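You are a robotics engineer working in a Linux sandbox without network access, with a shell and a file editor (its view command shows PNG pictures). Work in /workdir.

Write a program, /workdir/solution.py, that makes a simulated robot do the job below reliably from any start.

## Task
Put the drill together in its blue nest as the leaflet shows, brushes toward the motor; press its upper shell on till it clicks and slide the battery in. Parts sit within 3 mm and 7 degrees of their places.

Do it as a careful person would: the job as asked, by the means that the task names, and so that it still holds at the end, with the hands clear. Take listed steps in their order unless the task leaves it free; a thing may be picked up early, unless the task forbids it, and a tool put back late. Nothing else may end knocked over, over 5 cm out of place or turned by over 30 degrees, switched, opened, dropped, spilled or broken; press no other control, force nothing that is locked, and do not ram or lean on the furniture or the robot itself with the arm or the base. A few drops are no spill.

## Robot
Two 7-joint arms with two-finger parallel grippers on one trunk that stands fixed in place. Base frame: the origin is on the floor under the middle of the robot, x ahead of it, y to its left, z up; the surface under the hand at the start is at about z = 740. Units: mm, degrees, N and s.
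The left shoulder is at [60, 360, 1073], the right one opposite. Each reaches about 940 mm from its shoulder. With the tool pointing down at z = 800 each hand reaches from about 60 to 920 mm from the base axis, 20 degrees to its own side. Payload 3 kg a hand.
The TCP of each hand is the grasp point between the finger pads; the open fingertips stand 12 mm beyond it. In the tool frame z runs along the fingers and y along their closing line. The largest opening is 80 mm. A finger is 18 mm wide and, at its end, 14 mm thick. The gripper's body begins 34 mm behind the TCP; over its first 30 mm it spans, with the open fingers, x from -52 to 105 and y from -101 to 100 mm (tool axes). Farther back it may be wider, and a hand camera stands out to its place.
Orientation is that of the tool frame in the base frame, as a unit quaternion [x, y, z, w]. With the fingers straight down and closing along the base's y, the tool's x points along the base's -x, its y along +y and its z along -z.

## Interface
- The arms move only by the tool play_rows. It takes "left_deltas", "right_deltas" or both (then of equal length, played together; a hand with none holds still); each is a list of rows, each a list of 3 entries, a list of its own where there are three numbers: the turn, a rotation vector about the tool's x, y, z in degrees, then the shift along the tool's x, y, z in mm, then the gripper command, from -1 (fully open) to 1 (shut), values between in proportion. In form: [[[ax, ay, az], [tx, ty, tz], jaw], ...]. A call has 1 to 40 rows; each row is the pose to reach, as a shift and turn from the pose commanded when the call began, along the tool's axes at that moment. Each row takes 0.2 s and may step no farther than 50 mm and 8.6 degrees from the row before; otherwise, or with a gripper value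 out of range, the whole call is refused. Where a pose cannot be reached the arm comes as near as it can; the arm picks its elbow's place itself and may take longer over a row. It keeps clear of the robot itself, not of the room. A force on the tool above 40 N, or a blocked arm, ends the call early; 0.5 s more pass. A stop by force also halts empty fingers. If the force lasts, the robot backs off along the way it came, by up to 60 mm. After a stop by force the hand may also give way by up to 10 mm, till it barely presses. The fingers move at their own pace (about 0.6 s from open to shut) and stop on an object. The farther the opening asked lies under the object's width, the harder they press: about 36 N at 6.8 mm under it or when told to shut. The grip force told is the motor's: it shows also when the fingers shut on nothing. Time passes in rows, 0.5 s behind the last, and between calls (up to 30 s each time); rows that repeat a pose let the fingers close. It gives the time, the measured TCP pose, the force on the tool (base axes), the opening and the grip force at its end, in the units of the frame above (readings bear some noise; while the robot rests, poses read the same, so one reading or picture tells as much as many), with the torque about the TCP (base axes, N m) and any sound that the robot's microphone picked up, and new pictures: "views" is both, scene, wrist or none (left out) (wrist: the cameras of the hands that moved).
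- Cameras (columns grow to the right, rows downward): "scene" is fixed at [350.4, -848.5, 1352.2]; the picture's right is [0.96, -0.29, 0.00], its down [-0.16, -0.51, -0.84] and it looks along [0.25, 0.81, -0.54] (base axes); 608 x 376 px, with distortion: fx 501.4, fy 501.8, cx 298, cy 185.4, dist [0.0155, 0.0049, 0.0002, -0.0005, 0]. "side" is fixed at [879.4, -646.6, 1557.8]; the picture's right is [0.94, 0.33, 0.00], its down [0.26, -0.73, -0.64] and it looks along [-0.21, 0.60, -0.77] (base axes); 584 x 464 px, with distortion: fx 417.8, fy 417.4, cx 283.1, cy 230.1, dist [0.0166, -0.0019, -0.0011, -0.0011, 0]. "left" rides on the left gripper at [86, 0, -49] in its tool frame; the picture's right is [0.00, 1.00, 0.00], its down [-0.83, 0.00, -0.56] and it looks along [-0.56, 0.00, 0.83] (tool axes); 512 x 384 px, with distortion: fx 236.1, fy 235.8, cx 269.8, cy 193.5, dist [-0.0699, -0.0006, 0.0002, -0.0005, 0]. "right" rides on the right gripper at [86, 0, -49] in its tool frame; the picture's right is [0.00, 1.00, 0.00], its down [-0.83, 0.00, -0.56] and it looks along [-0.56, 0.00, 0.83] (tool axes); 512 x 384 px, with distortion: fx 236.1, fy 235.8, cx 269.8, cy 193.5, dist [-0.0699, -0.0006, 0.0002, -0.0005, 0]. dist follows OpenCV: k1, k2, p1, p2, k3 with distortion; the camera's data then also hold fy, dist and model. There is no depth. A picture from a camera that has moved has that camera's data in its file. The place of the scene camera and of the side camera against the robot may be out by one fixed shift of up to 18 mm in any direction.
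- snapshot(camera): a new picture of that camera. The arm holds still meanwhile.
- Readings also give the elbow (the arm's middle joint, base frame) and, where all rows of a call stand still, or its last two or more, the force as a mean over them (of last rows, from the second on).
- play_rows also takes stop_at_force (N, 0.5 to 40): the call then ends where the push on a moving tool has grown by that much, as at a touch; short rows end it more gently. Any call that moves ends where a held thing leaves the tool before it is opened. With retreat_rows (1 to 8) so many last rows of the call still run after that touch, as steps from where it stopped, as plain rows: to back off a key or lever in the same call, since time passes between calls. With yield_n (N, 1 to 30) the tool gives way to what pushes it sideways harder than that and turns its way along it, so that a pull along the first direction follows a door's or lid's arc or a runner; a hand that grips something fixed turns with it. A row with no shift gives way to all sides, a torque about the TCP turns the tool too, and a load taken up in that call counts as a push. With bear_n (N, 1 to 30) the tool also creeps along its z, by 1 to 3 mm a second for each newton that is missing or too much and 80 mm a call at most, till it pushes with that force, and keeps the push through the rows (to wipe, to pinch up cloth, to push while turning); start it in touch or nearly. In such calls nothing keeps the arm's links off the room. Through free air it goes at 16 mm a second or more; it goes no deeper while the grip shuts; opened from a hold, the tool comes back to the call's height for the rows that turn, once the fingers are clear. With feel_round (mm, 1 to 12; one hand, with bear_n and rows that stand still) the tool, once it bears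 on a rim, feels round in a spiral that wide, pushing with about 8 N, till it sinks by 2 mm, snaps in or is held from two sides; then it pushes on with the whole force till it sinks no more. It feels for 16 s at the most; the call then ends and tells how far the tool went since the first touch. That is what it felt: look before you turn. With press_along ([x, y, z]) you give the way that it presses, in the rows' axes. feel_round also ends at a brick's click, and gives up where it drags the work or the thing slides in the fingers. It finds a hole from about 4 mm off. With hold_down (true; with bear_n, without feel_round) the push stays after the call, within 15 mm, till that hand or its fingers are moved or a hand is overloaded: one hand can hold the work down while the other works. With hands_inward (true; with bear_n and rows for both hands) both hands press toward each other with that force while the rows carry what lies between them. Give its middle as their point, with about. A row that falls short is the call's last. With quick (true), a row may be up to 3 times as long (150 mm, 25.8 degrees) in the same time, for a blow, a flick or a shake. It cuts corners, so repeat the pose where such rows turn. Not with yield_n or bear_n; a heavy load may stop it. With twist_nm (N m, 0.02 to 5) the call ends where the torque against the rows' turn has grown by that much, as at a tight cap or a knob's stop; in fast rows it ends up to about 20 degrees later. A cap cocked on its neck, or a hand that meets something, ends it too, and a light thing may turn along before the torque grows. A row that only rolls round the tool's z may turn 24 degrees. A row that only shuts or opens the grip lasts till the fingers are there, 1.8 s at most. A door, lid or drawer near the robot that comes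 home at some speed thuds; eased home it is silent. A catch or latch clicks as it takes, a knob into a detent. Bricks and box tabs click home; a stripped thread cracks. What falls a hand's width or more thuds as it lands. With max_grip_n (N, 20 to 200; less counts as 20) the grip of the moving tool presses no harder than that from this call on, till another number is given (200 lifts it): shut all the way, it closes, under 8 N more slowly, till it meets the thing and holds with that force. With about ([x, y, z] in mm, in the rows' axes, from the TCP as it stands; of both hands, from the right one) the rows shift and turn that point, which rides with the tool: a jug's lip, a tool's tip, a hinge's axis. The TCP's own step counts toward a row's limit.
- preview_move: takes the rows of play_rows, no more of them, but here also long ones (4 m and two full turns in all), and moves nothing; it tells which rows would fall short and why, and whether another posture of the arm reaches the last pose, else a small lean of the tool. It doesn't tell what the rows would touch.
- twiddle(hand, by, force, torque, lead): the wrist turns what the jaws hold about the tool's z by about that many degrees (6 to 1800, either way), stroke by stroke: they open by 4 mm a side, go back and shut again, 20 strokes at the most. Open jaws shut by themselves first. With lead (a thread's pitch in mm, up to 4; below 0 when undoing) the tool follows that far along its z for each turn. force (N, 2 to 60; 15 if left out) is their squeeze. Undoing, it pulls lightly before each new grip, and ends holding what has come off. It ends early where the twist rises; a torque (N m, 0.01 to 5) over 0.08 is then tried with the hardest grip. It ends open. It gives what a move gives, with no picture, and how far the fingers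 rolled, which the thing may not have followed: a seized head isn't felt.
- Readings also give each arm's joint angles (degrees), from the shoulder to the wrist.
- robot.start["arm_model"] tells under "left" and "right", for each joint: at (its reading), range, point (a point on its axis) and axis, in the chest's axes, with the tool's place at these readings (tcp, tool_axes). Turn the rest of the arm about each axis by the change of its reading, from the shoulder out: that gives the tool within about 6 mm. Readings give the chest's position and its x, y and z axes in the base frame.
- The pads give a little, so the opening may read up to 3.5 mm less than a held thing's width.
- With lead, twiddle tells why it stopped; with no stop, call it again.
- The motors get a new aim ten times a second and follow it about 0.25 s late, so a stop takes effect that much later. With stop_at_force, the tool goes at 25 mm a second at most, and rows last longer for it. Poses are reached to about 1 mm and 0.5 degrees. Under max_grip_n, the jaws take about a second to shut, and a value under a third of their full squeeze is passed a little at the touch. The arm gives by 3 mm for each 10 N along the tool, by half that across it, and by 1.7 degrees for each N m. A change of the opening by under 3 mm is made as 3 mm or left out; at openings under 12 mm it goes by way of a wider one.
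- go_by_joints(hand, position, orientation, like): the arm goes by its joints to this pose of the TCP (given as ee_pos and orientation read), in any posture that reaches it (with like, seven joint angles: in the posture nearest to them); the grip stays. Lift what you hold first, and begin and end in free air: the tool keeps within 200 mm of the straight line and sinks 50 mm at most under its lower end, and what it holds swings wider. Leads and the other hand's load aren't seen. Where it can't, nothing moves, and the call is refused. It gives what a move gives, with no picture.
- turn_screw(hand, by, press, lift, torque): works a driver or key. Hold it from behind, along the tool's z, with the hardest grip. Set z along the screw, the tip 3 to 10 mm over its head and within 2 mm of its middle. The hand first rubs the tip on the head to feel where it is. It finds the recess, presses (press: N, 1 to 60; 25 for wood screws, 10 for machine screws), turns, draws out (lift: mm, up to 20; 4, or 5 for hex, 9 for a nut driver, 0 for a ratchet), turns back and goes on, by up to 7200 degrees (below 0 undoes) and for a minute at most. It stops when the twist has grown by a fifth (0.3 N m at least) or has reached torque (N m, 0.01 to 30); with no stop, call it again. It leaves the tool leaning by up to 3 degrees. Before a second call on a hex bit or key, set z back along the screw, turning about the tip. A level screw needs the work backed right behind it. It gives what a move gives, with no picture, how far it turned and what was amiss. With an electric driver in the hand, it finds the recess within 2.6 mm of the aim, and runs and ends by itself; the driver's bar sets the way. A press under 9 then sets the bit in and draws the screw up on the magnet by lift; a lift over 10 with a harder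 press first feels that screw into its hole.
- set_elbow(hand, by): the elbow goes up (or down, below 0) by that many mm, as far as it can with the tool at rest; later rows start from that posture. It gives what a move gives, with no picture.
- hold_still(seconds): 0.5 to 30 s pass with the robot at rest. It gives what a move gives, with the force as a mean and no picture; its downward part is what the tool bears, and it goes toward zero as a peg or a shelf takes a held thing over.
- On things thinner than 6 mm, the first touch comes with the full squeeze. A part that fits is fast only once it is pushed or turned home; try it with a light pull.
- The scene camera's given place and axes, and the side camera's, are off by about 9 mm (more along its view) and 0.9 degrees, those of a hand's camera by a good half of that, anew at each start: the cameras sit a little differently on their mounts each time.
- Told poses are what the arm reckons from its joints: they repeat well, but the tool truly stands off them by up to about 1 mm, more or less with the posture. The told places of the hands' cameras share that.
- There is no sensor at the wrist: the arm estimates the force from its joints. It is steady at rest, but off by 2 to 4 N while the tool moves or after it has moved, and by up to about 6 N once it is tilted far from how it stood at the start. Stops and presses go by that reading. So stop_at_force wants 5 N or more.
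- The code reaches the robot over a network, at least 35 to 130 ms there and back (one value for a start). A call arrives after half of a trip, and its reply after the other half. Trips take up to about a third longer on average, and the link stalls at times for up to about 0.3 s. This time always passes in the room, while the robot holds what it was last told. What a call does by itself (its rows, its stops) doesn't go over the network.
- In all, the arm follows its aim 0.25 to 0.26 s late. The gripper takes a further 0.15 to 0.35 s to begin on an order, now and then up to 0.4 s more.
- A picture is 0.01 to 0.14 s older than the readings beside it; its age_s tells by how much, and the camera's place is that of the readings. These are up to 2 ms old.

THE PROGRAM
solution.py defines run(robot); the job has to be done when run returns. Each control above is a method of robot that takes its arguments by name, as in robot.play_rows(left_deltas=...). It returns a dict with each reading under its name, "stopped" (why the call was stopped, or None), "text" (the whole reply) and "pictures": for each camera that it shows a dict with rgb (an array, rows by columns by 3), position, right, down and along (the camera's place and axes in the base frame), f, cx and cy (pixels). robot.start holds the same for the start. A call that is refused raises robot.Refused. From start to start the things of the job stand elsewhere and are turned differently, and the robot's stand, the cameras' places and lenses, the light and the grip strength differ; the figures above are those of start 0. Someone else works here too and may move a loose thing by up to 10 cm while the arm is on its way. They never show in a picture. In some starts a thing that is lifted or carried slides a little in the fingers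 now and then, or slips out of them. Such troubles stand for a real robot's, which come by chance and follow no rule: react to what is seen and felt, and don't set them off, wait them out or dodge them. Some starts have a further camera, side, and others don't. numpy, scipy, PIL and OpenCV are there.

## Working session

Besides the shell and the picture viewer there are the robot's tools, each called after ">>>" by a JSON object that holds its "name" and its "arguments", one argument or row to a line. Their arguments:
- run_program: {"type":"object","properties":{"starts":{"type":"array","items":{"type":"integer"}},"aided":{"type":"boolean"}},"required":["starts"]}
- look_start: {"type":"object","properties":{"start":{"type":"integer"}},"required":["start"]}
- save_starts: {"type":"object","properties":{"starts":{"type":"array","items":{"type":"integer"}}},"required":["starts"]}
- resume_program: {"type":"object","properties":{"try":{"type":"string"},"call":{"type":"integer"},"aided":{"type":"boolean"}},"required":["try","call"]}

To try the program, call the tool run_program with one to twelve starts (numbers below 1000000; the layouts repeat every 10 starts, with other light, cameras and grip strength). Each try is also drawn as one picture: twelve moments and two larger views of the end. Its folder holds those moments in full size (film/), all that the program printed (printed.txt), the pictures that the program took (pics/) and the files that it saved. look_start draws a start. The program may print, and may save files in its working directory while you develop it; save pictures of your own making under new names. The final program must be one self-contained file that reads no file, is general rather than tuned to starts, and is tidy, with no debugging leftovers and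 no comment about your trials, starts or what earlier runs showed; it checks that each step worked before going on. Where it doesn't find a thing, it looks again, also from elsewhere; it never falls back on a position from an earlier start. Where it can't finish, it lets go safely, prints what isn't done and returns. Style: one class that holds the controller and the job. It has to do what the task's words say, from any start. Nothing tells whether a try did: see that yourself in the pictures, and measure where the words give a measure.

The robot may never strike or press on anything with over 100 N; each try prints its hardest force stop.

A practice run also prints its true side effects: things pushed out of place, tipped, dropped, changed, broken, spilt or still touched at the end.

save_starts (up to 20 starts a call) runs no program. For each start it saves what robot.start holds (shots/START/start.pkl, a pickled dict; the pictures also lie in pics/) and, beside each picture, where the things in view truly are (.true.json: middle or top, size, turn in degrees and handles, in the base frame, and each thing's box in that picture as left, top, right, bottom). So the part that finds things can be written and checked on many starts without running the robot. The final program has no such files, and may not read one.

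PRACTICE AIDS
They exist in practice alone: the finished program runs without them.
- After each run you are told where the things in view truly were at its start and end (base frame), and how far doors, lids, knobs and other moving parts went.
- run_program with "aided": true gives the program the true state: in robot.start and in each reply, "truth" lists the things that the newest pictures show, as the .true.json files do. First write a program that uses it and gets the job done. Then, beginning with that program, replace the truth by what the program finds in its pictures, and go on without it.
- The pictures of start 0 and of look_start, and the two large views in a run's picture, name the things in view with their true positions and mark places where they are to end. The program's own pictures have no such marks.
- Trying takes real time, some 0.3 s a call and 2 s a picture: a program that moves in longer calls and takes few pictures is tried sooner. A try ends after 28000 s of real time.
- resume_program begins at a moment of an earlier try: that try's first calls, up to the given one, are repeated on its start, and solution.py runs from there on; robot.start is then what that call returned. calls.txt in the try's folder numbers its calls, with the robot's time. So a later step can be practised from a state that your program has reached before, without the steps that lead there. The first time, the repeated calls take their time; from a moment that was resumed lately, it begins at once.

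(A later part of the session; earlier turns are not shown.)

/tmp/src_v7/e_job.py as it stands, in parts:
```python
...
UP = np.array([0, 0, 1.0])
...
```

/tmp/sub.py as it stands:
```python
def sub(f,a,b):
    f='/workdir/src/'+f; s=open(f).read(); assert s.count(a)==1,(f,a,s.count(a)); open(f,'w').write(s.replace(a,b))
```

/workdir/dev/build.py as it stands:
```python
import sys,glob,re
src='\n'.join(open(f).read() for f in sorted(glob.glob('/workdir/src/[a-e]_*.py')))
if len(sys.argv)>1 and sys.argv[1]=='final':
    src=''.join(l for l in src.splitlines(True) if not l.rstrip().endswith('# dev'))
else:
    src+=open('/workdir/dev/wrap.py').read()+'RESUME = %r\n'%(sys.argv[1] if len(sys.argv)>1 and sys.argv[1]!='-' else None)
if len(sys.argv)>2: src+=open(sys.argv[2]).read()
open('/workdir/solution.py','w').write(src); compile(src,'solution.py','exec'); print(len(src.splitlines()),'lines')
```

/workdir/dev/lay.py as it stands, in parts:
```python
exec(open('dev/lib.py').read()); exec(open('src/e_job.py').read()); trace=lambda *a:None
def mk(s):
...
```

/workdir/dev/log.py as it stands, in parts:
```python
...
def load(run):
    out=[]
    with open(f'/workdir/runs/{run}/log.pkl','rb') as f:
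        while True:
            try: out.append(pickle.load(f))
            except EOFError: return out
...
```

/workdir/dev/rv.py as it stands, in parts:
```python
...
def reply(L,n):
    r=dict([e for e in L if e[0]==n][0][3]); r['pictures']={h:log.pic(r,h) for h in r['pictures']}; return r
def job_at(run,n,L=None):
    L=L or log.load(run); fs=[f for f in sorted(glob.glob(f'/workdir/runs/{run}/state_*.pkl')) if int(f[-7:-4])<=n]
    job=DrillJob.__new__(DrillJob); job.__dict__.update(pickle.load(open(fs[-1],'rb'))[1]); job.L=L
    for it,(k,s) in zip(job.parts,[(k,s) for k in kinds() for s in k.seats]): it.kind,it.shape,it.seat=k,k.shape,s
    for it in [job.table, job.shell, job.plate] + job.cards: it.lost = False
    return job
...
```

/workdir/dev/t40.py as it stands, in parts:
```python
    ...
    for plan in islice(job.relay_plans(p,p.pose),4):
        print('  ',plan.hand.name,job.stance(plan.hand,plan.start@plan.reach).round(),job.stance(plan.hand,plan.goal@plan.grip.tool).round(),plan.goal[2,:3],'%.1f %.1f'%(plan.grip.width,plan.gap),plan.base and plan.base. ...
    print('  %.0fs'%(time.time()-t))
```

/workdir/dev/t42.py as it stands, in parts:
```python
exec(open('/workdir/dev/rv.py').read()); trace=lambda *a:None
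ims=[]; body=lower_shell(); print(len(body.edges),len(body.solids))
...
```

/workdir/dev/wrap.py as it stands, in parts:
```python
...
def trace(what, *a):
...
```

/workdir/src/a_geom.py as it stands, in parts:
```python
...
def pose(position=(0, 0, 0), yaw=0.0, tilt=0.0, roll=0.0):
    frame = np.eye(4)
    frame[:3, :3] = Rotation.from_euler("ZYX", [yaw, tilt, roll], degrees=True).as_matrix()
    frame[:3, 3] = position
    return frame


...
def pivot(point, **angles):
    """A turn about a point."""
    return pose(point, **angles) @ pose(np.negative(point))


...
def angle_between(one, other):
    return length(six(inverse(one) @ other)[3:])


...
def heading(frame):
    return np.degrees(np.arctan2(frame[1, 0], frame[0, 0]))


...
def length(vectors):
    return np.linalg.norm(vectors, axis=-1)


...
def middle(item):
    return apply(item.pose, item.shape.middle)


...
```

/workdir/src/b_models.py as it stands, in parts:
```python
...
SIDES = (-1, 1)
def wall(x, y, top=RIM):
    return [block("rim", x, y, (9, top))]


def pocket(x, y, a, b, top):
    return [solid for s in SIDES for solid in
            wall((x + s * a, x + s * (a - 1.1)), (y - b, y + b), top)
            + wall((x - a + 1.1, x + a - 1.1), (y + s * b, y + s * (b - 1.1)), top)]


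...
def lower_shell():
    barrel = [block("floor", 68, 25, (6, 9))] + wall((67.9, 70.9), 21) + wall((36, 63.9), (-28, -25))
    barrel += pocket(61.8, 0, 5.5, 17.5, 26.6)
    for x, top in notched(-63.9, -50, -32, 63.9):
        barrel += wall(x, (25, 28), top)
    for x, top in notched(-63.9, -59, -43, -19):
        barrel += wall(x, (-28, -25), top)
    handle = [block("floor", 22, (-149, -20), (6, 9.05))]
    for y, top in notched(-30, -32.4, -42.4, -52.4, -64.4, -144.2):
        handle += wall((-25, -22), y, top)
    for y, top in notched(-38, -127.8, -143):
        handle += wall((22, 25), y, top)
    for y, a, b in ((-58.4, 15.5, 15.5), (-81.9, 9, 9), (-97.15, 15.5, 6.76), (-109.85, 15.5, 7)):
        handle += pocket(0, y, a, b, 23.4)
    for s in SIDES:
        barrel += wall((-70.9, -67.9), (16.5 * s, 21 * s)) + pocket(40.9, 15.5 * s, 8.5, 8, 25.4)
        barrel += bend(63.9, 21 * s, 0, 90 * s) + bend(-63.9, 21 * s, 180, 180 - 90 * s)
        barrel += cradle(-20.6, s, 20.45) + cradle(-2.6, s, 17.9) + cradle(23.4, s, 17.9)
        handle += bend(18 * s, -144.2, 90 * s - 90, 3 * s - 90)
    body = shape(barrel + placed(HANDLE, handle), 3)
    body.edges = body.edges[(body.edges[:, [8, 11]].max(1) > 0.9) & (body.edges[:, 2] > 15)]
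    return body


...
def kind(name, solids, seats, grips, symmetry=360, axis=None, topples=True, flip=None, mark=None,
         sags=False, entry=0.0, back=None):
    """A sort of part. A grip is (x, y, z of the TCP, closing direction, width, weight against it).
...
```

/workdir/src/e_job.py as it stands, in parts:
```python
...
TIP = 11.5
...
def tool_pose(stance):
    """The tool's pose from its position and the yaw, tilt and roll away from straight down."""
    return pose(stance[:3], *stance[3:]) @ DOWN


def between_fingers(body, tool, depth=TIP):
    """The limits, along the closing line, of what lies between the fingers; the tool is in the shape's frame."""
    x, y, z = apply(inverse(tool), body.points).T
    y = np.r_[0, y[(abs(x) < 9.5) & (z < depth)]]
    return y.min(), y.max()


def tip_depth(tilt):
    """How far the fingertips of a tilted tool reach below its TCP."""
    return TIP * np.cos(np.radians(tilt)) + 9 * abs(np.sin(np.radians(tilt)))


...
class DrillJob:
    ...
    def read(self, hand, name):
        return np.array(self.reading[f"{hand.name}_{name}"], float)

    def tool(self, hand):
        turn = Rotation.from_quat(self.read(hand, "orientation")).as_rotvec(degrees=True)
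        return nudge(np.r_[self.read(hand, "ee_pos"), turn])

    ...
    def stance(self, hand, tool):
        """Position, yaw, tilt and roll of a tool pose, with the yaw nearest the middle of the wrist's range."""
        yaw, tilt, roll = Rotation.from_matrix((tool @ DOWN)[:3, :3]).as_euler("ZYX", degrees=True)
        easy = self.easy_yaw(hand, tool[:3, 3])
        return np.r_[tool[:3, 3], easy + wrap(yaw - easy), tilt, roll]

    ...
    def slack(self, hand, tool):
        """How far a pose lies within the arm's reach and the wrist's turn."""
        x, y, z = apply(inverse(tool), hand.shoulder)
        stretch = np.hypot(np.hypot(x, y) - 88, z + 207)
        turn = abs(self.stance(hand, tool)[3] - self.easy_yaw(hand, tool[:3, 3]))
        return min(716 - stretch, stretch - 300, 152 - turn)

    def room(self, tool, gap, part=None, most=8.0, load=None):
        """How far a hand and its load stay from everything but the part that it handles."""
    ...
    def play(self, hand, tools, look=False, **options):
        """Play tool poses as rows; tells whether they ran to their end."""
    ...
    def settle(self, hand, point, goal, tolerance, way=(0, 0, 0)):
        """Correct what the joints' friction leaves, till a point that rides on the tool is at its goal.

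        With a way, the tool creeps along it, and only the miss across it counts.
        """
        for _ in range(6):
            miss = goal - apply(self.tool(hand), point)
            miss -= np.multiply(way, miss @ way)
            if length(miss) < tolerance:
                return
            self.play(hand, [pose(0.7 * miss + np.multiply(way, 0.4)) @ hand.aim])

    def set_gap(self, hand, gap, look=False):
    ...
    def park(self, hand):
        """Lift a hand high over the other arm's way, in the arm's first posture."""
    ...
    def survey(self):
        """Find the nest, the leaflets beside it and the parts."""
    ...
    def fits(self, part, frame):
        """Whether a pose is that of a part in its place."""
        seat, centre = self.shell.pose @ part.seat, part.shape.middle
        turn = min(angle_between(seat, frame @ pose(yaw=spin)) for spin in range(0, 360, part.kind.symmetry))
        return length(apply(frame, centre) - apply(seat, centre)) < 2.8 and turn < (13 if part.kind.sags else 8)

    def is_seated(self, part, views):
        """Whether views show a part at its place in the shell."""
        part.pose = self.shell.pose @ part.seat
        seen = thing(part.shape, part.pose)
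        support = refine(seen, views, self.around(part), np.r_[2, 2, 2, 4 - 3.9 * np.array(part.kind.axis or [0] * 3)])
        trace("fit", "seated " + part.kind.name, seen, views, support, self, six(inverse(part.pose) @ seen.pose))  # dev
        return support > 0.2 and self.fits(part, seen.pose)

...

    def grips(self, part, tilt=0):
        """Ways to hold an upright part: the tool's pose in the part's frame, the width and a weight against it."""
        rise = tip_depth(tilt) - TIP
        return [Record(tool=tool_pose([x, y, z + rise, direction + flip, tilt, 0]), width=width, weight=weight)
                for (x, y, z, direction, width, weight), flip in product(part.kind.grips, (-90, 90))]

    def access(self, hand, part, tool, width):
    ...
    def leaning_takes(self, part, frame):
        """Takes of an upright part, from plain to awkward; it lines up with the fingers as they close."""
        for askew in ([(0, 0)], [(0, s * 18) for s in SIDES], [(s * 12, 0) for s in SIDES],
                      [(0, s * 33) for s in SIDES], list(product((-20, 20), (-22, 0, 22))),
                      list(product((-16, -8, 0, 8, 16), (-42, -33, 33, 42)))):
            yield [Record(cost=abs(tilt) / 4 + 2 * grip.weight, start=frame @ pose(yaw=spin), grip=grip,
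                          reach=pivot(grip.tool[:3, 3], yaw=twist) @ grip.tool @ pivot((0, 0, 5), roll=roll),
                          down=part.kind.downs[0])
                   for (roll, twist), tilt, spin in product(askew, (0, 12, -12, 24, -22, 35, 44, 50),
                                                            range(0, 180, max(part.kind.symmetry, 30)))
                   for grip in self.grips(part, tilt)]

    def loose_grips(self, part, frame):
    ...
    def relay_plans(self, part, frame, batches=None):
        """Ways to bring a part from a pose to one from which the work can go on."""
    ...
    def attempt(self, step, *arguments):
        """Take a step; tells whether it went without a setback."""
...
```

View /workdir/pics/m.png

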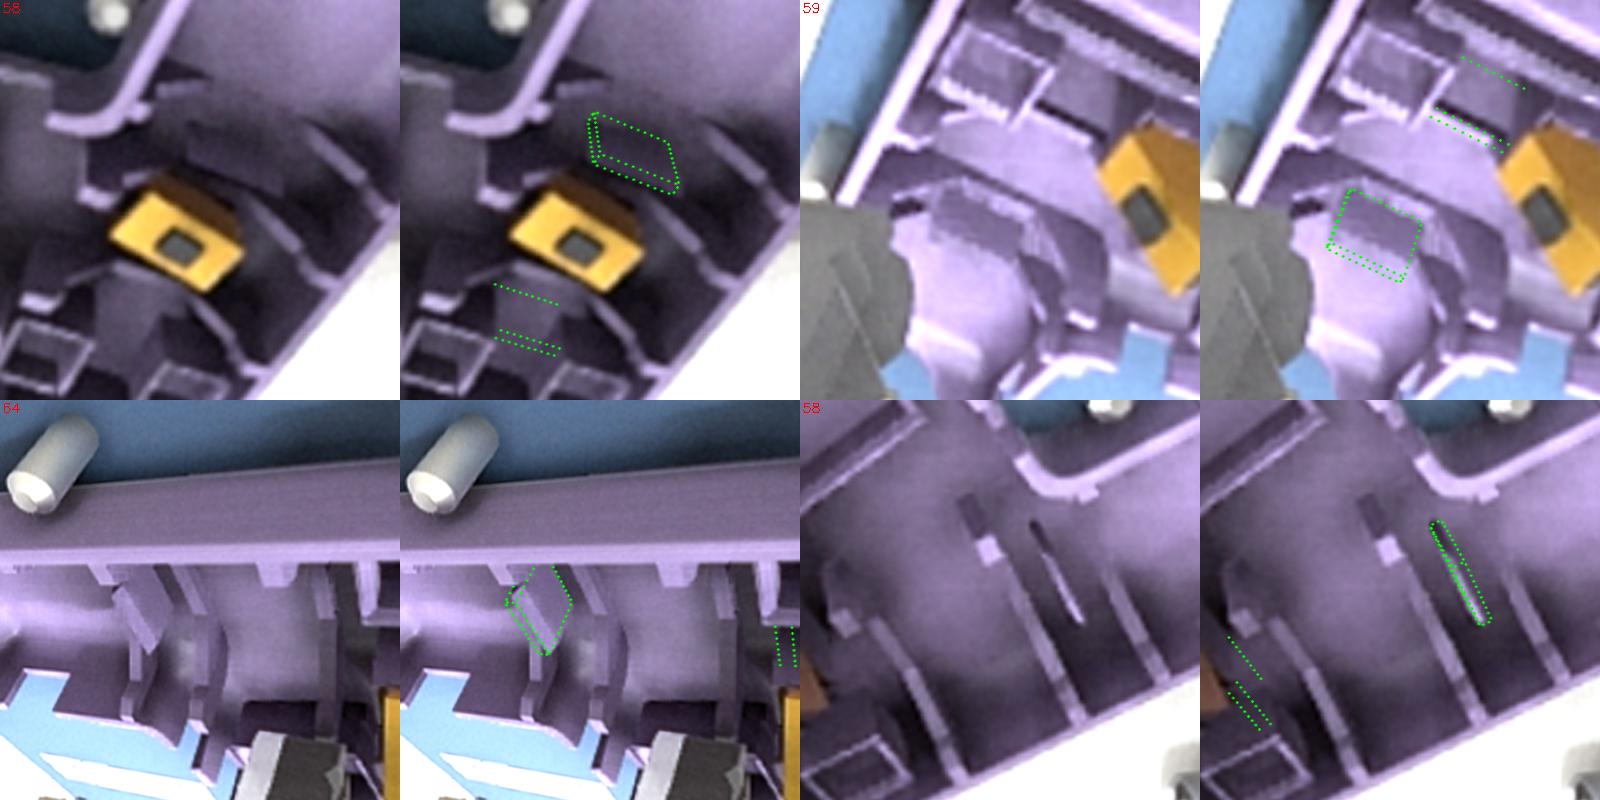

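```bash
cd /workdir && python3 - <<'E'
exec(open('/tmp/sub.py').read())
sub('b_models.py','''    barrel += pocket(61.8, 0, 5.5, 17.5, 26.6)
''','''    barrel += pocket(61.8, 0, 5.5, 17.5, 26.6) + wall((-13.3, -11.8), 8.5, 21.5)
''')
sub('e_job.py','''            self.play(hand, [pose(0.7 * miss + np.multiply(way, 0.4)) @ hand.aim])
''','''            if length((hand.aim - self.tool(hand))[:3, 3]) > 6:
                raise RuntimeError(f"something holds the {hand.name} hand back")
            self.play(hand, [pose(0.7 * miss + np.multiply(way, 0.4)) @ hand.aim])
''')
sub('e_job.py','''    def grips(self, part, tilt=0):
        """Ways to hold an upright part: the tool's pose in the part's frame, the width and a weight against it."""
        rise = tip_depth(tilt) - TIP
        return [Record(tool=tool_pose([x, y, z + rise, direction + flip, tilt, 0]), width=width, weight=weight)
                for (x, y, z, direction, width, weight), flip in product(part.kind.grips, (-90, 90))]
''','''    def grips(self, part, tilt=0, sink=0):
        """Ways to hold an upright part: the tool's pose in the part's frame, the width and a weight against it."""
        rise = tip_depth(tilt) - TIP - sink
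        grips = [Record(tool=tool_pose([x, y, z + rise, direction + flip, tilt, 0]), width=width, weight=weight)
                 for (x, y, z, direction, width, weight), flip in product(part.kind.grips, (-90, 90))]
        return [grip for grip in grips if not sink or np.ptp(between_fingers(part.shape, grip.tool)) < grip.width + 2.5]
''')
sub('e_job.py','''            yield [Record(cost=abs(tilt) / 4 + 2 * grip.weight, start=frame @ pose(yaw=spin), grip=grip,
                          reach=pivot(grip.tool[:3, 3], yaw=twist) @ grip.tool @ pivot((0, 0, 5), roll=roll),
                          down=part.kind.downs[0])
                   for (roll, twist), tilt, spin in product(askew, (0, 12, -12, 24, -22, 35, 44, 50),
                                                            range(0, 180, max(part.kind.symmetry, 30)))
                   for grip in self.grips(part, tilt)]
''','''            yield [Record(cost=abs(tilt) / 4 + 2 * grip.weight - sink * abs(tilt) / 25, start=frame @ pose(yaw=spin),
                          reach=pivot(grip.tool[:3, 3], yaw=twist) @ grip.tool @ pivot((0, 0, 5), roll=roll),
                          grip=grip, down=-UP)
                   for tilt, sink in product((0, 12, -12, 24, -22, 35, 44, 50), (0, 5))
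                   for grip in self.grips(part, tilt, sink)
                   for (roll, twist), spin in product(askew, range(0, 180, max(part.kind.symmetry, 30)))]
''')
sub('e_job.py','return support > 0.2 and self.fits(part, seen.pose)','return support > 0.3 and self.fits(part, seen.pose)')
E
cat > dev/t43.py <<'E'
exec(open('/workdir/dev/rv.py').read()); trace=lambda *a:None
for run in ('041_start86','038_start56','030_start36'):
    L=log.load(run); job=job_at(run,44,L); job.reading=reply(L,0); job.shell.shape=lower_shell()
    p=max(job.parts[:2],key=lambda p:middle(p)[0]); t=time.time(); print(run,middle(p),heading(p.pose)); last=None
    for plan in islice(job.relay_plans(p,p.pose),24):
        if last is plan.reach: continue
        last=plan.reach
        print('  %.0f'%plan.cost,plan.hand.name,job.stance(plan.hand,plan.start@plan.reach).round(),job.stance(plan.hand,plan.goal@plan.grip.tool).round(),'%.1f %.1f'%(plan.grip.width,plan.gap),'twist %.0f'%angle_between(plan.reach,plan.grip.tool),'room %.1f'%job.room(plan.start@plan.reach,plan.gap,p),'slack %.0f'%job.slack(plan.hand,plan.start@plan.reach),'%.0fs'%(time.time()-t),flush=True)
E
export OMP_NUM_THREADS=1 OPENBLAS_NUM_THREADS=1; python3 dev/t43.py
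```

```text
041_start86 [922.48 159.37 752.1 ] -161.09265745457031
  32 left [ 922.  162.  771. -183.   50.   20.] [ 460.   21.  771. -161.   50.    0.] 11.0 31.6 twist 39 room 3.8 slack 6 1s
  34 left [ 922.  162.  771. -183.   44.   20.] [ 460.   21.  772. -161.   44.    0.] 11.0 33.1 twist 39 room 1.3 slack 5 1s
  22 left [ 922.  161.  764. -209.   50.    8.] [ 459.   20.  764. -206.   50.    0.] 12.0 30.3 twist 36 room 5.0 slack 1 4s
  25 left [ 922.  161.  766. -203.   50.    8.] [ 460.   21.  766. -161.   50.    0.] 11.0 30.1 twist 48 room 4.4 slack 4 4s
  25 left [ 923.  162.  766. -194.   44.   16.] [ 460.   21.  767. -161.   44.    0.] 11.0 31.9 twist 46 room 3.5 slack 1 4s
  26 left [ 923.  162.  766. -194.   50.   16.] [ 460.   21.  766. -161.   50.    0.] 11.0 31.2 twist 46 room 4.9 slack 4 4s
  27 left [ 922.  161.  767. -203.   44.    8.] [ 460.   21.  767. -161.   44.    0.] 11.0 30.7 twist 48 room 2.2 slack 1 4s
038_start56 [923.43 158.85 752.14] -82.76174013267429
  32 left [ 923.  160.  769. -195.   50.   20.] [ 459.   21.  769. -218.   50.    0.] 12.0 31.4 twist 39 room 5.9 slack 2 2s
  21 left [ 923.  159.  764. -206.   50.    8.] [ 459.   21.  764. -218.   50.    0.] 12.0 30.4 twist 39 room 3.1 slack 1 4s
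  31 left [ 923.  159.  769. -206.   50.    8.] [ 459.   21.  769. -218.   50.    0.] 12.0 30.0 twist 39 room 5.5 slack 3 4s
030_start36 [922.82 158.23 752.25] -167.01680663351652
  26 left [ 923.  161.  766. -189.   50.   20.] [ 461.   21.  766. -212.   50.    0.] 11.0 31.4 twist 39 room 2.6 slack 3 2s
  34 left [ 923.  161.  772. -189.   44.   20.] [ 460.   21.  772. -167.   44.    0.] 11.0 33.1 twist 39 room 2.9 slack 2 2s
  35 left [ 923.  161.  771. -189.   50.   20.] [ 460.   21.  771. -167.   50.    0.] 11.0 31.6 twist 39 room 5.1 slack 5 2s
  28 left [ 923.  160.  766. -209.   50.    8.] [ 461.   21.  766. -212.   50.    0.] 11.0 30.1 twist 48 room 6.7 slack 1 4s
  29 left [ 923.  161.  766. -200.   50.   16.] [ 461.   21.  766. -212.   50.    0.] 11.0 31.2 twist 46 room 5.0 slack 1 4s
  38 left [ 923.  160.  771. -200.   50.    8.] [ 460.   21.  771. -167.   50.    0.] 11.0 30.0 twist 39 room 1.0 slack 5 4s
  38 left [ 923.  161.  771. -200.   50.   16.] [ 460.   21.  771. -167.   50.    0.] 11.0 30.9 twist 46 room 8.0 slack 2 5s
  38 left [ 923.  160.  771. -209.   50.    8.] [ 460.   21.  771. -167.   50.    0.] 11.0 29.9 twist 48 room 8.0 slack 1 5s
```

```bash
cd /workdir && python3 - <<'E'
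exec(open('/tmp/sub.py').read())
sub('e_job.py','''                      [(0, s * 33) for s in SIDES], list(product((-20, 20), (-22, 0, 22))),
                      list(product((-16, -8, 0, 8, 16), (-42, -33, 33, 42)))):''','''                      [(0, s * 33) for s in SIDES],
                      [*product((-20, 20), (-22, 0, 22)), *product((-16, -8, 0, 8, 16), (-42, -33, 33, 42))]):''')
E
cat > dev/exp_far.py <<'E'
def experiment(job):
    job.survey(); p = max(job.parts[:2], key=lambda p: middle(p)[0]); trace('checkpoint', job)
    for _ in range(6):
        p.tries += 1
        job.attempt(job.advance, p)
        if middle(p)[0] < 600: break
    job.park(job.hands[1]); job.park(job.hands[0])
E
python3 dev/build.py - dev/exp_far.py
```

```text
1963 lines
```

>>> {"name": "run_program", "arguments": {
  "starts": [86,56,106,116],
  "aided": true
}}

```text
start 86: the program ran to its end; ended at 196 s after 61 calls; force stops 0; side effects: none; picture: runs/042_start86/film.png
truly, at the start (base frame, mm): gear unit with chuck middle [768.0, 188.0, 760.0], turned -89.0 degrees; drill motor middle [594.0, 199.0, 758.0], turned 61.0 degrees; brass brush holder middle [752.0, -161.0, 752.0], turned 18.0 degrees; brass brush holder middle [922.0, 159.0, 752.0], turned -159.0 degrees; dust filter middle [667.0, 192.0, 753.0], turned -162.0 degrees; red speed slide middle [458.0, -82.0, 751.0], turned 169.0 degrees; white work light middle [419.0, -42.0, 751.0], turned 56.0 degrees; yellow reversing lever middle [770.0, -88.0, 751.0], turned -140.0 degrees; belt clip middle [535.0, 177.0, 751.0], turned 96.0 degrees; trigger switch middle [413.0, 136.0, 756.0], turned -144.0 degrees; blue capacitor middle [554.0, -221.0, 755.0], turned -149.0 degrees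; green control board middle [655.0, 75.0, 756.0], turned 82.0 degrees; grey terminal block middle [641.0, -223.0, 755.0], turned -105.0 degrees; drill battery middle [418.0, -159.0, 764.0], turned 117.0 degrees; upper drill shell middle [595.0, -366.0, 752.0], turned 70.0 degrees; lower drill shell middle [637.0, -84.0, 758.0], turned -90.0 degrees
truly, at the end (base frame, mm): gear unit with chuck middle [768.0, 188.0, 760.0], turned -89.0 degrees; drill motor middle [594.0, 199.0, 758.0], turned 61.0 degrees; brass brush holder middle [752.0, -161.0, 752.0], turned 18.0 degrees; brass brush holder middle [461.0, 19.0, 752.0], turned -105.0 degrees; dust filter middle [667.0, 192.0, 753.0], turned -162.0 degrees; red speed slide middle [458.0, -82.0, 751.0], turned 169.0 degrees; white work light middle [419.0, -42.0, 751.0], turned 56.0 degrees; yellow reversing lever middle [770.0, -88.0, 751.0], turned -140.0 degrees; belt clip middle [535.0, 177.0, 751.0], turned 96.0 degrees; trigger switch middle [413.0, 136.0, 756.0], turned -144.0 degrees; blue capacitor middle [554.0, -221.0, 755.0], turned -149.0 degrees; green control board middle [655.0, 75.0, 756.0], turned 82.0 degrees; grey terminal block middle [641.0, -223.0, 755.0], turned -105.0 degrees; drill battery middle [418.0, -159.0, 764.0], turned 117.0 degrees; upper drill shell middle [595.0, -366.0, 752.0], turned 70.0 degrees
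Setback: the fingers met something on the way to the brush holder.
cpu 153 real 393 robot 196 calls 61

start 56: the program ran to its end; ended at 207 s after 64 calls; force stops 0; side effects: none; picture: runs/042_start56/film.png
truly, at the start (base frame, mm): gear unit with chuck middle [768.0, 188.0, 760.0], turned -89.0 degrees; drill motor middle [594.0, 199.0, 758.0], turned 61.0 degrees; brass brush holder middle [752.0, -161.0, 752.0], turned 18.0 degrees; brass brush holder middle [922.0, 159.0, 752.0], turned -159.0 degrees; dust filter middle [667.0, 192.0, 753.0], turned -162.0 degrees; red speed slide middle [458.0, -82.0, 751.0], turned 169.0 degrees; white work light middle [419.0, -42.0, 751.0], turned 56.0 degrees; yellow reversing lever middle [770.0, -88.0, 751.0], turned -140.0 degrees; belt clip middle [535.0, 177.0, 751.0], turned 96.0 degrees; trigger switch middle [413.0, 136.0, 756.0], turned -144.0 degrees; blue capacitor middle [554.0, -221.0, 755.0], turned -149.0 degrees; green control board middle [655.0, 75.0, 756.0], turned 82.0 degrees; grey terminal block middle [641.0, -223.0, 755.0], turned -105.0 degrees; drill battery middle [418.0, -159.0, 764.0], turned 117.0 degrees; upper drill shell middle [595.0, -366.0, 752.0], turned 70.0 degrees; lower drill shell middle [637.0, -84.0, 758.0], turned -90.0 degrees
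truly, at the end (base frame, mm): gear unit with chuck middle [768.0, 188.0, 760.0], turned -89.0 degrees; drill motor middle [594.0, 199.0, 758.0], turned 61.0 degrees; brass brush holder middle [752.0, -161.0, 752.0], turned 18.0 degrees; brass brush holder middle [460.0, 20.0, 752.0], turned -103.0 degrees; dust filter middle [667.0, 192.0, 753.0], turned -162.0 degrees; red speed slide middle [458.0, -82.0, 751.0], turned 169.0 degrees; white work light middle [419.0, -42.0, 751.0], turned 56.0 degrees; yellow reversing lever middle [770.0, -88.0, 751.0], turned -140.0 degrees; belt clip middle [535.0, 177.0, 751.0], turned 96.0 degrees; trigger switch middle [413.0, 136.0, 756.0], turned -144.0 degrees; blue capacitor middle [554.0, -221.0, 755.0], turned -149.0 degrees; green control board middle [655.0, 75.0, 756.0], turned 82.0 degrees; grey terminal block middle [641.0, -223.0, 755.0], turned -105.0 degrees; drill battery middle [418.0, -159.0, 764.0], turned 117.0 degrees; upper drill shell middle [595.0, -366.0, 752.0], turned 70.0 degrees
Setback: the brush holder stands otherwise than it seemed.
cpu 161 real 412 robot 207 calls 64

start 106: the program ran to its end; ended at 185 s after 57 calls; force stops 0; side effects: none; picture: runs/042_start106/film.png
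truly, at the start (base frame, mm): gear unit with chuck middle [768.0, 187.0, 760.0], turned -89.0 degrees; drill motor middle [594.0, 199.0, 758.0], turned 60.0 degrees; brass brush holder middle [752.0, -161.0, 752.0], turned 18.0 degrees; brass brush holder middle [922.0, 159.0, 752.0], turned -159.0 degrees; dust filter middle [667.0, 192.0, 753.0], turned -162.0 degrees; red speed slide middle [458.0, -82.0, 751.0], turned 169.0 degrees; white work light middle [419.0, -42.0, 751.0], turned 56.0 degrees; yellow reversing lever middle [770.0, -88.0, 751.0], turned -140.0 degrees; belt clip middle [535.0, 176.0, 751.0], turned 96.0 degrees; trigger switch middle [413.0, 136.0, 756.0], turned -144.0 degrees; blue capacitor middle [554.0, -221.0, 755.0], turned -149.0 degrees; green control board middle [655.0, 75.0, 756.0], turned 82.0 degrees; grey terminal block middle [641.0, -223.0, 755.0], turned -105.0 degrees; drill battery middle [418.0, -159.0, 764.0], turned 117.0 degrees; upper drill shell middle [595.0, -366.0, 752.0], turned 70.0 degrees; lower drill shell middle [637.0, -84.0, 758.0], turned -90.0 degrees
truly, at the end (base frame, mm): gear unit with chuck middle [768.0, 187.0, 760.0], turned -89.0 degrees; drill motor middle [594.0, 199.0, 758.0], turned 60.0 degrees; brass brush holder middle [752.0, -161.0, 752.0], turned 18.0 degrees; brass brush holder middle [459.0, 19.0, 752.0], turned -117.0 degrees; dust filter middle [667.0, 192.0, 753.0], turned -162.0 degrees; red speed slide middle [458.0, -82.0, 751.0], turned 169.0 degrees; white work light middle [419.0, -42.0, 751.0], turned 56.0 degrees; yellow reversing lever middle [770.0, -88.0, 751.0], turned -140.0 degrees; belt clip middle [535.0, 176.0, 751.0], turned 96.0 degrees; trigger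 switch middle [413.0, 136.0, 756.0], turned -144.0 degrees; blue capacitor middle [554.0, -221.0, 755.0], turned -149.0 degrees; green control board middle [655.0, 75.0, 756.0], turned 82.0 degrees; grey terminal block middle [641.0, -223.0, 755.0], turned -105.0 degrees; drill battery middle [418.0, -159.0, 764.0], turned 117.0 degrees; upper drill shell middle [595.0, -366.0, 752.0], turned 70.0 degrees
cpu 155 real 393 robot 185 calls 57

start 116: the program ran to its end; ended at 191 s after 62 calls; force stops 0; side effects: none; picture: runs/042_start116/film.png
truly, at the start (base frame, mm): gear unit with chuck middle [768.0, 187.0, 760.0], turned -89.0 degrees; drill motor middle [594.0, 199.0, 758.0], turned 60.0 degrees; brass brush holder middle [752.0, -161.0, 752.0], turned 18.0 degrees; brass brush holder middle [922.0, 159.0, 752.0], turned -159.0 degrees; dust filter middle [667.0, 192.0, 753.0], turned -162.0 degrees; red speed slide middle [458.0, -82.0, 751.0], turned 169.0 degrees; white work light middle [419.0, -42.0, 751.0], turned 56.0 degrees; yellow reversing lever middle [770.0, -88.0, 751.0], turned -140.0 degrees; belt clip middle [535.0, 176.0, 751.0], turned 96.0 degrees; trigger switch middle [413.0, 136.0, 756.0], turned -144.0 degrees; blue capacitor middle [554.0, -221.0, 755.0], turned -149.0 degrees; green control board middle [655.0, 75.0, 756.0], turned 82.0 degrees; grey terminal block middle [641.0, -223.0, 755.0], turned -105.0 degrees; drill battery middle [418.0, -159.0, 764.0], turned 117.0 degrees; upper drill shell middle [595.0, -366.0, 752.0], turned 70.0 degrees; lower drill shell middle [637.0, -84.0, 758.0], turned -90.0 degrees
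truly, at the end (base frame, mm): gear unit with chuck middle [768.0, 187.0, 760.0], turned -89.0 degrees; drill motor middle [594.0, 199.0, 758.0], turned 60.0 degrees; brass brush holder middle [752.0, -161.0, 752.0], turned 18.0 degrees; brass brush holder middle [462.0, 18.0, 752.0], turned -103.0 degrees; dust filter middle [667.0, 192.0, 753.0], turned -162.0 degrees; red speed slide middle [458.0, -82.0, 751.0], turned 169.0 degrees; white work light middle [419.0, -42.0, 751.0], turned 56.0 degrees; yellow reversing lever middle [770.0, -88.0, 751.0], turned -140.0 degrees; belt clip middle [535.0, 176.0, 751.0], turned 96.0 degrees; trigger switch middle [413.0, 136.0, 756.0], turned -144.0 degrees; blue capacitor middle [554.0, -221.0, 755.0], turned -149.0 degrees; green control board middle [655.0, 75.0, 756.0], turned 82.0 degrees; grey terminal block middle [641.0, -223.0, 755.0], turned -105.0 degrees; drill battery middle [418.0, -159.0, 764.0], turned 117.0 degrees; upper drill shell middle [595.0, -366.0, 752.0], turned 70.0 degrees
Setback: the brush holder stands otherwise than it seemed.
cpu 159 real 403 robot 191 calls 62
```

```bash
cd /workdir; for s in 86 106; do sed -n '/PLAN/,$p' runs/042_start$s/trace.txt | grep -v recognise | cut -c1-180 | head -24; echo; done; grep -hE "PLAN|Setback" runs/042_start56/trace.txt runs/042_start116/trace.txt; grep -h calib runs/042_*/trace.txt | cut -c1-150
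```

```text
#44 PLAN brush holder left cost 25 at [923 162 766 -184 50 20] w 11 31  to [460 21 766 -162 50 0] cpu 146 t 116
#45   . l [861.1 166.0 831.4] miss [-1.5 1.3 -0.4 -0.1 -0.1 0.2] F [-0.7 -1.1 -1.6] gap 31.5 0.0  
#46   . l [919.7 160.8 785.6] miss [-1.8 2.0 -0.2 -0.1 0.1 0.2] F [-0.3 -0.8 -0.6] gap 31.5 0.1  
#47   . l [919.7 160.5 772.9] miss [3.8 3.8 -4.5 -0.1 -0.0 0.0] F [-0.1 0.1 -1.9] gap 31.5 0.0 {'stop_at_force': 7} stopped in row 5 (left hand): touch
Setback: the fingers met something on the way to the brush holder.
#48 note preview left [921.61 161.43 764.07 -206.49 50.00 8.00] [458.99 20.44 763.79 -203.49 50.00 0.00] left hand would fall short: row 5, 6 (row 5: joint 6 at its end (1 is at th
#49 PLAN brush holder left cost 21 at [922 161 764 -206 50 8] w 12 30  to [459 20 764 -158 50 0] cpu 152 t 158
#50   . l [867.7 188.8 832.3] miss [-0.1 -0.4 -0.6 0.1 -0.3 0.0] F [1.0 -0.6 -1.5] gap 31.5 0.1  
#51   . l [921.4 162.3 786.9] miss [0.1 -0.4 -0.7 0.2 -0.1 -0.4] F [1.0 -1.3 -1.4] gap 31.5 0.1  
#52   . l [921.3 162.1 764.6] miss [0.1 -0.3 -0.8 0.3 -0.1 -0.5] F [0.7 -1.7 -0.1] gap 31.5 0.0 {'stop_at_force': 7} 
#52   fit before grip support 0.00 delta [-0.20 0.28 0.98 -0.81 0.04 0.96]
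#53   . l [921.4 162.2 764.9] miss [0.3 -0.4 -1.0 -0.2 -0.2 -0.1] F [-0.1 0.1 0.4] gap 14.9 37.8  
#54   . l [921.8 162.2 778.8] miss [-0.3 -0.7 -0.1 -0.2 -0.2 -0.2] F [-0.7 -1.9 -0.8] gap 14.9 38.2  
#55   . l [458.2 18.4 775.7] miss [0.3 0.8 -1.0 0.1 0.2 -0.1] F [-1.3 -2.6 -0.1] gap 14.9 37.9  
#56   . l [459.0 18.8 764.7] miss [2.4 0.7 -1.6 0.1 0.2 -0.2] F [-0.1 -1.7 4.1] gap 14.9 38.2 {'stop_at_force': 6} 
#57   . l [459.1 18.6 765.7] miss [1.0 1.0 -0.4 0.1 0.1 -0.1] F [0.0 -2.0 -0.6] gap 14.9 38.1  
#58   . l [459.1 18.6 765.8] miss [1.1 1.0 -0.4 0.1 0.1 -0.1] F [0.0 -2.0 -0.5] gap 21.8 0.2  
#59   . l [458.4 18.3 793.4] miss [0.3 1.0 -0.8 0.1 0.1 -0.1] F [-0.6 -2.0 -0.1] gap 21.8 0.0  
#60   . l [559.8 199.5 1020.7] miss [0.2 -0.5 -0.7 -0.1 0.1 -0.3] F [-0.8 -1.5 0.1] gap 21.8 0.0  
#61 note parked left [4.80 10.30 -2.30 74.30 0.40 95.30 2.70] None

#44 PLAN brush holder left cost 27 at [922 162 767 -206 50 8] w 11 30  to [460 21 766 -164 50 0] cpu 154 t 115
#45   . l [867.2 187.3 831.4] miss [-0.8 1.0 0.1 -0.1 -0.2 -0.3] F [-0.1 -0.9 0.9] gap 29.6 0.1  
#46   . l [919.1 160.1 785.5] miss [-1.4 1.6 -0.1 -0.2 -0.3 -0.0] F [-0.5 -2.0 3.0] gap 29.6 0.0  
#47   . l [919.4 160.3 766.1] miss [-0.8 1.1 -0.6 -0.3 -0.2 -0.0] F [-0.4 -0.6 3.0] gap 29.6 0.1 {'stop_at_force': 7} 
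#47   fit before grip support 0.00 delta [0.24 -0.84 1.24 -0.13 0.18 0.42]
#48   . l [920.0 159.9 765.6] miss [-0.9 1.7 -0.6 -0.3 -0.4 -0.1] F [-0.9 -1.3 2.5] gap 29.6 0.0  
#49   . l [920.3 160.3 765.4] miss [-1.0 1.2 -0.5 -0.3 -0.4 -0.1] F [-1.3 -1.6 1.9] gap 14.9 41.0  
#50   . l [920.3 160.0 780.1] miss [-1.2 1.4 -0.1 -0.3 -0.4 -0.1] F [0.2 -1.0 1.2] gap 14.9 40.9  
#51   . l [458.5 20.6 777.5] miss [0.3 0.1 -1.6 0.1 -0.2 0.1] F [-1.9 0.4 4.1] gap 14.9 41.4  
#52   . l [457.9 20.1 764.7] miss [0.0 0.4 -2.2 0.1 -0.3 0.1] F [-3.6 0.2 5.9] gap 14.9 40.9 {'stop_at_force': 6} 
#53   . l [457.8 20.1 765.8] miss [-0.3 0.4 -2.1 -0.0 -0.3 0.1] F [-3.2 -0.2 4.0] gap 14.9 41.1  
#54   . l [457.8 20.0 765.9] miss [-0.2 0.5 -2.2 -0.0 -0.3 0.1] F [-3.2 -0.1 4.1] gap 21.8 0.0  
#55   . l [458.0 20.4 793.5] miss [-0.4 0.2 -1.7 -0.0 -0.3 0.1] F [-1.9 1.0 2.4] gap 21.8 0.1  
#56   . l [559.6 199.5 1020.9] miss [0.4 -0.5 -0.9 0.3 0.1 -0.1] F [-1.4 -1.3 0.6] gap 21.8 0.0  
#57 note parked left [6.00 10.50 -3.60 74.10 0.60 95.30 2.40] None

#46 PLAN brush holder left cost 27 at [923 160 766 -193 50 20] w 11 31  to [461 20 766 -81 50 -0] cpu 156 t 117
Setback: the brush holder stands otherwise than it seemed.
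#51 PLAN brush holder left cost 27 at [921 160 764 -206 50 8] w 12 30  to [459 20 764 -158 50 0] cpu 159 t 168
#46 PLAN brush holder left cost 21 at [923 160 764 -201 50 8] w 12 30  to [460 19 764 -78 50 0] cpu 153 t 117
Setback: the brush holder stands otherwise than it seemed.
#49 PLAN brush holder left cost 26 at [921 161 764 -205 44 8] w 12 30  to [459 20 764 -157 44 0] cpu 157 t 154
#21 calib right shift [-6.1 1.8 6.0] support 0.65 [-5.4 2.7 4.6 0.1 0.4 0.6] nest [698.8 -84.0 740.0] -89.97 cpu 33
#43 calib left shift [-7.6 -4.0 0.0] support 0.63 [-4.3 -2.5 -0.4 0.7 -0.9 -0.5] nest [699.1 -82.9 740.0] -89.82 cpu 55
#22 calib right shift [0.6 2.0 -3.0] support 0.75 [0.1 1.2 -5.1 -0.2 -0.0 -0.2] nest [698.2 -85.1 740.0] -90.02 cpu 32
#44 calib left shift [-0.3 -2.7 -6.0] support 0.64 [0.6 -1.8 -5.9 0.2 0.3 0.4] nest [698.7 -84.0 740.0] -90.01 cpu 55
#22 calib right shift [-4.6 -2.6 9.0] support 0.63 [-4.0 -2.8 10.1 -0.1 -0.3 0.8] nest [699.1 -84.7 740.0] -90.06 cpu 32
#44 calib left shift [7.0 -2.2 -9.0] support 0.53 [8.5 -1.5 -8.5 0.1 -0.0 -0.1] nest [698.6 -84.4 740.0] -89.97 cpu 54
#21 calib right shift [-1.3 2.8 -6.0] support 0.72 [0.0 1.6 -6.6 -0.5 -0.2 -0.2] nest [699.0 -84.3 740.0] -90.02 cpu 33
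#43 calib left shift [1.1 0.2 6.0] support 0.72 [2.0 -0.3 5.4 -0.0 0.4 0.1] nest [699.6 -83.5 740.0] -89.89 cpu 56
```

```bash
cd /workdir; ls; ls src dev runs | head -150; wc -l src/*.py solution.py
```

```text
dev
pics
runs
shots
solution.py
src
start0
dev:
X.pkl
ba.py
base.py
base2.py
build.py
cal8.pkl
cam.py
cases.py
collect8.py
crop.py
d_search_v4.txt
dims.pkl
e_job_v2.txt
e_job_v3.txt
e_job_v4.txt
edge.py
exp_far.py
exp_head.py
exp_lever.py
exp_shell.py
exp_slip.py
fitparts.py
inj.sh
jr.sh
lay.py
leaf.py
lib.py
log.py
lower.pkl
models0.py
replay.py
rv.py
sc.py
sheet.py
shellcams.pkl
slips.py
stats.py
t1.py
t10.py
t11.py
t12.py
t13.py
t14.py
t15.py
t16.py
t17.py
t18.py
t19.py
t2.py
t20.py
t21.py
t22.py
t23.py
t24.py
t25.py
t26.py
t3.py
t30.py
t31.py
t32.py
t33.py
t34.py
t35.py
t36.py
t37.py
t38.py
t39.py
t4.py
t40.py
t41.py
t42.py
t43.py
t5.py
t6.py
t7.py
t8.py
t9.py
tiles.py
tr.sh
wrap.py

runs:
002_start3
003_start0
004_start0
005_start0
006_start2
007_start0
008_start0
008_start1
008_start2
008_start3
008_start4
008_start5
008_start6
008_start7
008_start8
008_start9
009_start0
010_start0
011_start0
012_start0
012_start2
013_start0
013_start2
014_start2
015_start2
016_start0
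017_start0
018_start0
019_start0
019_start1
019_start3
020_start6
021_start6
022_start1
023_start1
024_start4
024_start5
024_start6
024_start7
024_start8
024_start9
025_start10
025_start12
025_start15
025_start17
025_start19
026_start20
026_start21
026_start22
026_start23
026_start24
026_start28
027_start22
029_start30
029_start31
029_start32
029_start33
030_start34
030_start35
030_start36
030_start37
030_start38
030_start39
031_start40
031_start41
031_start42
031_start43
   250 src/a_geom.py
   228 src/b_models.py
   176 src/c_vision.py
   285 src/d_search.py
   906 src/e_job.py
  1963 solution.py
  3808 total
```

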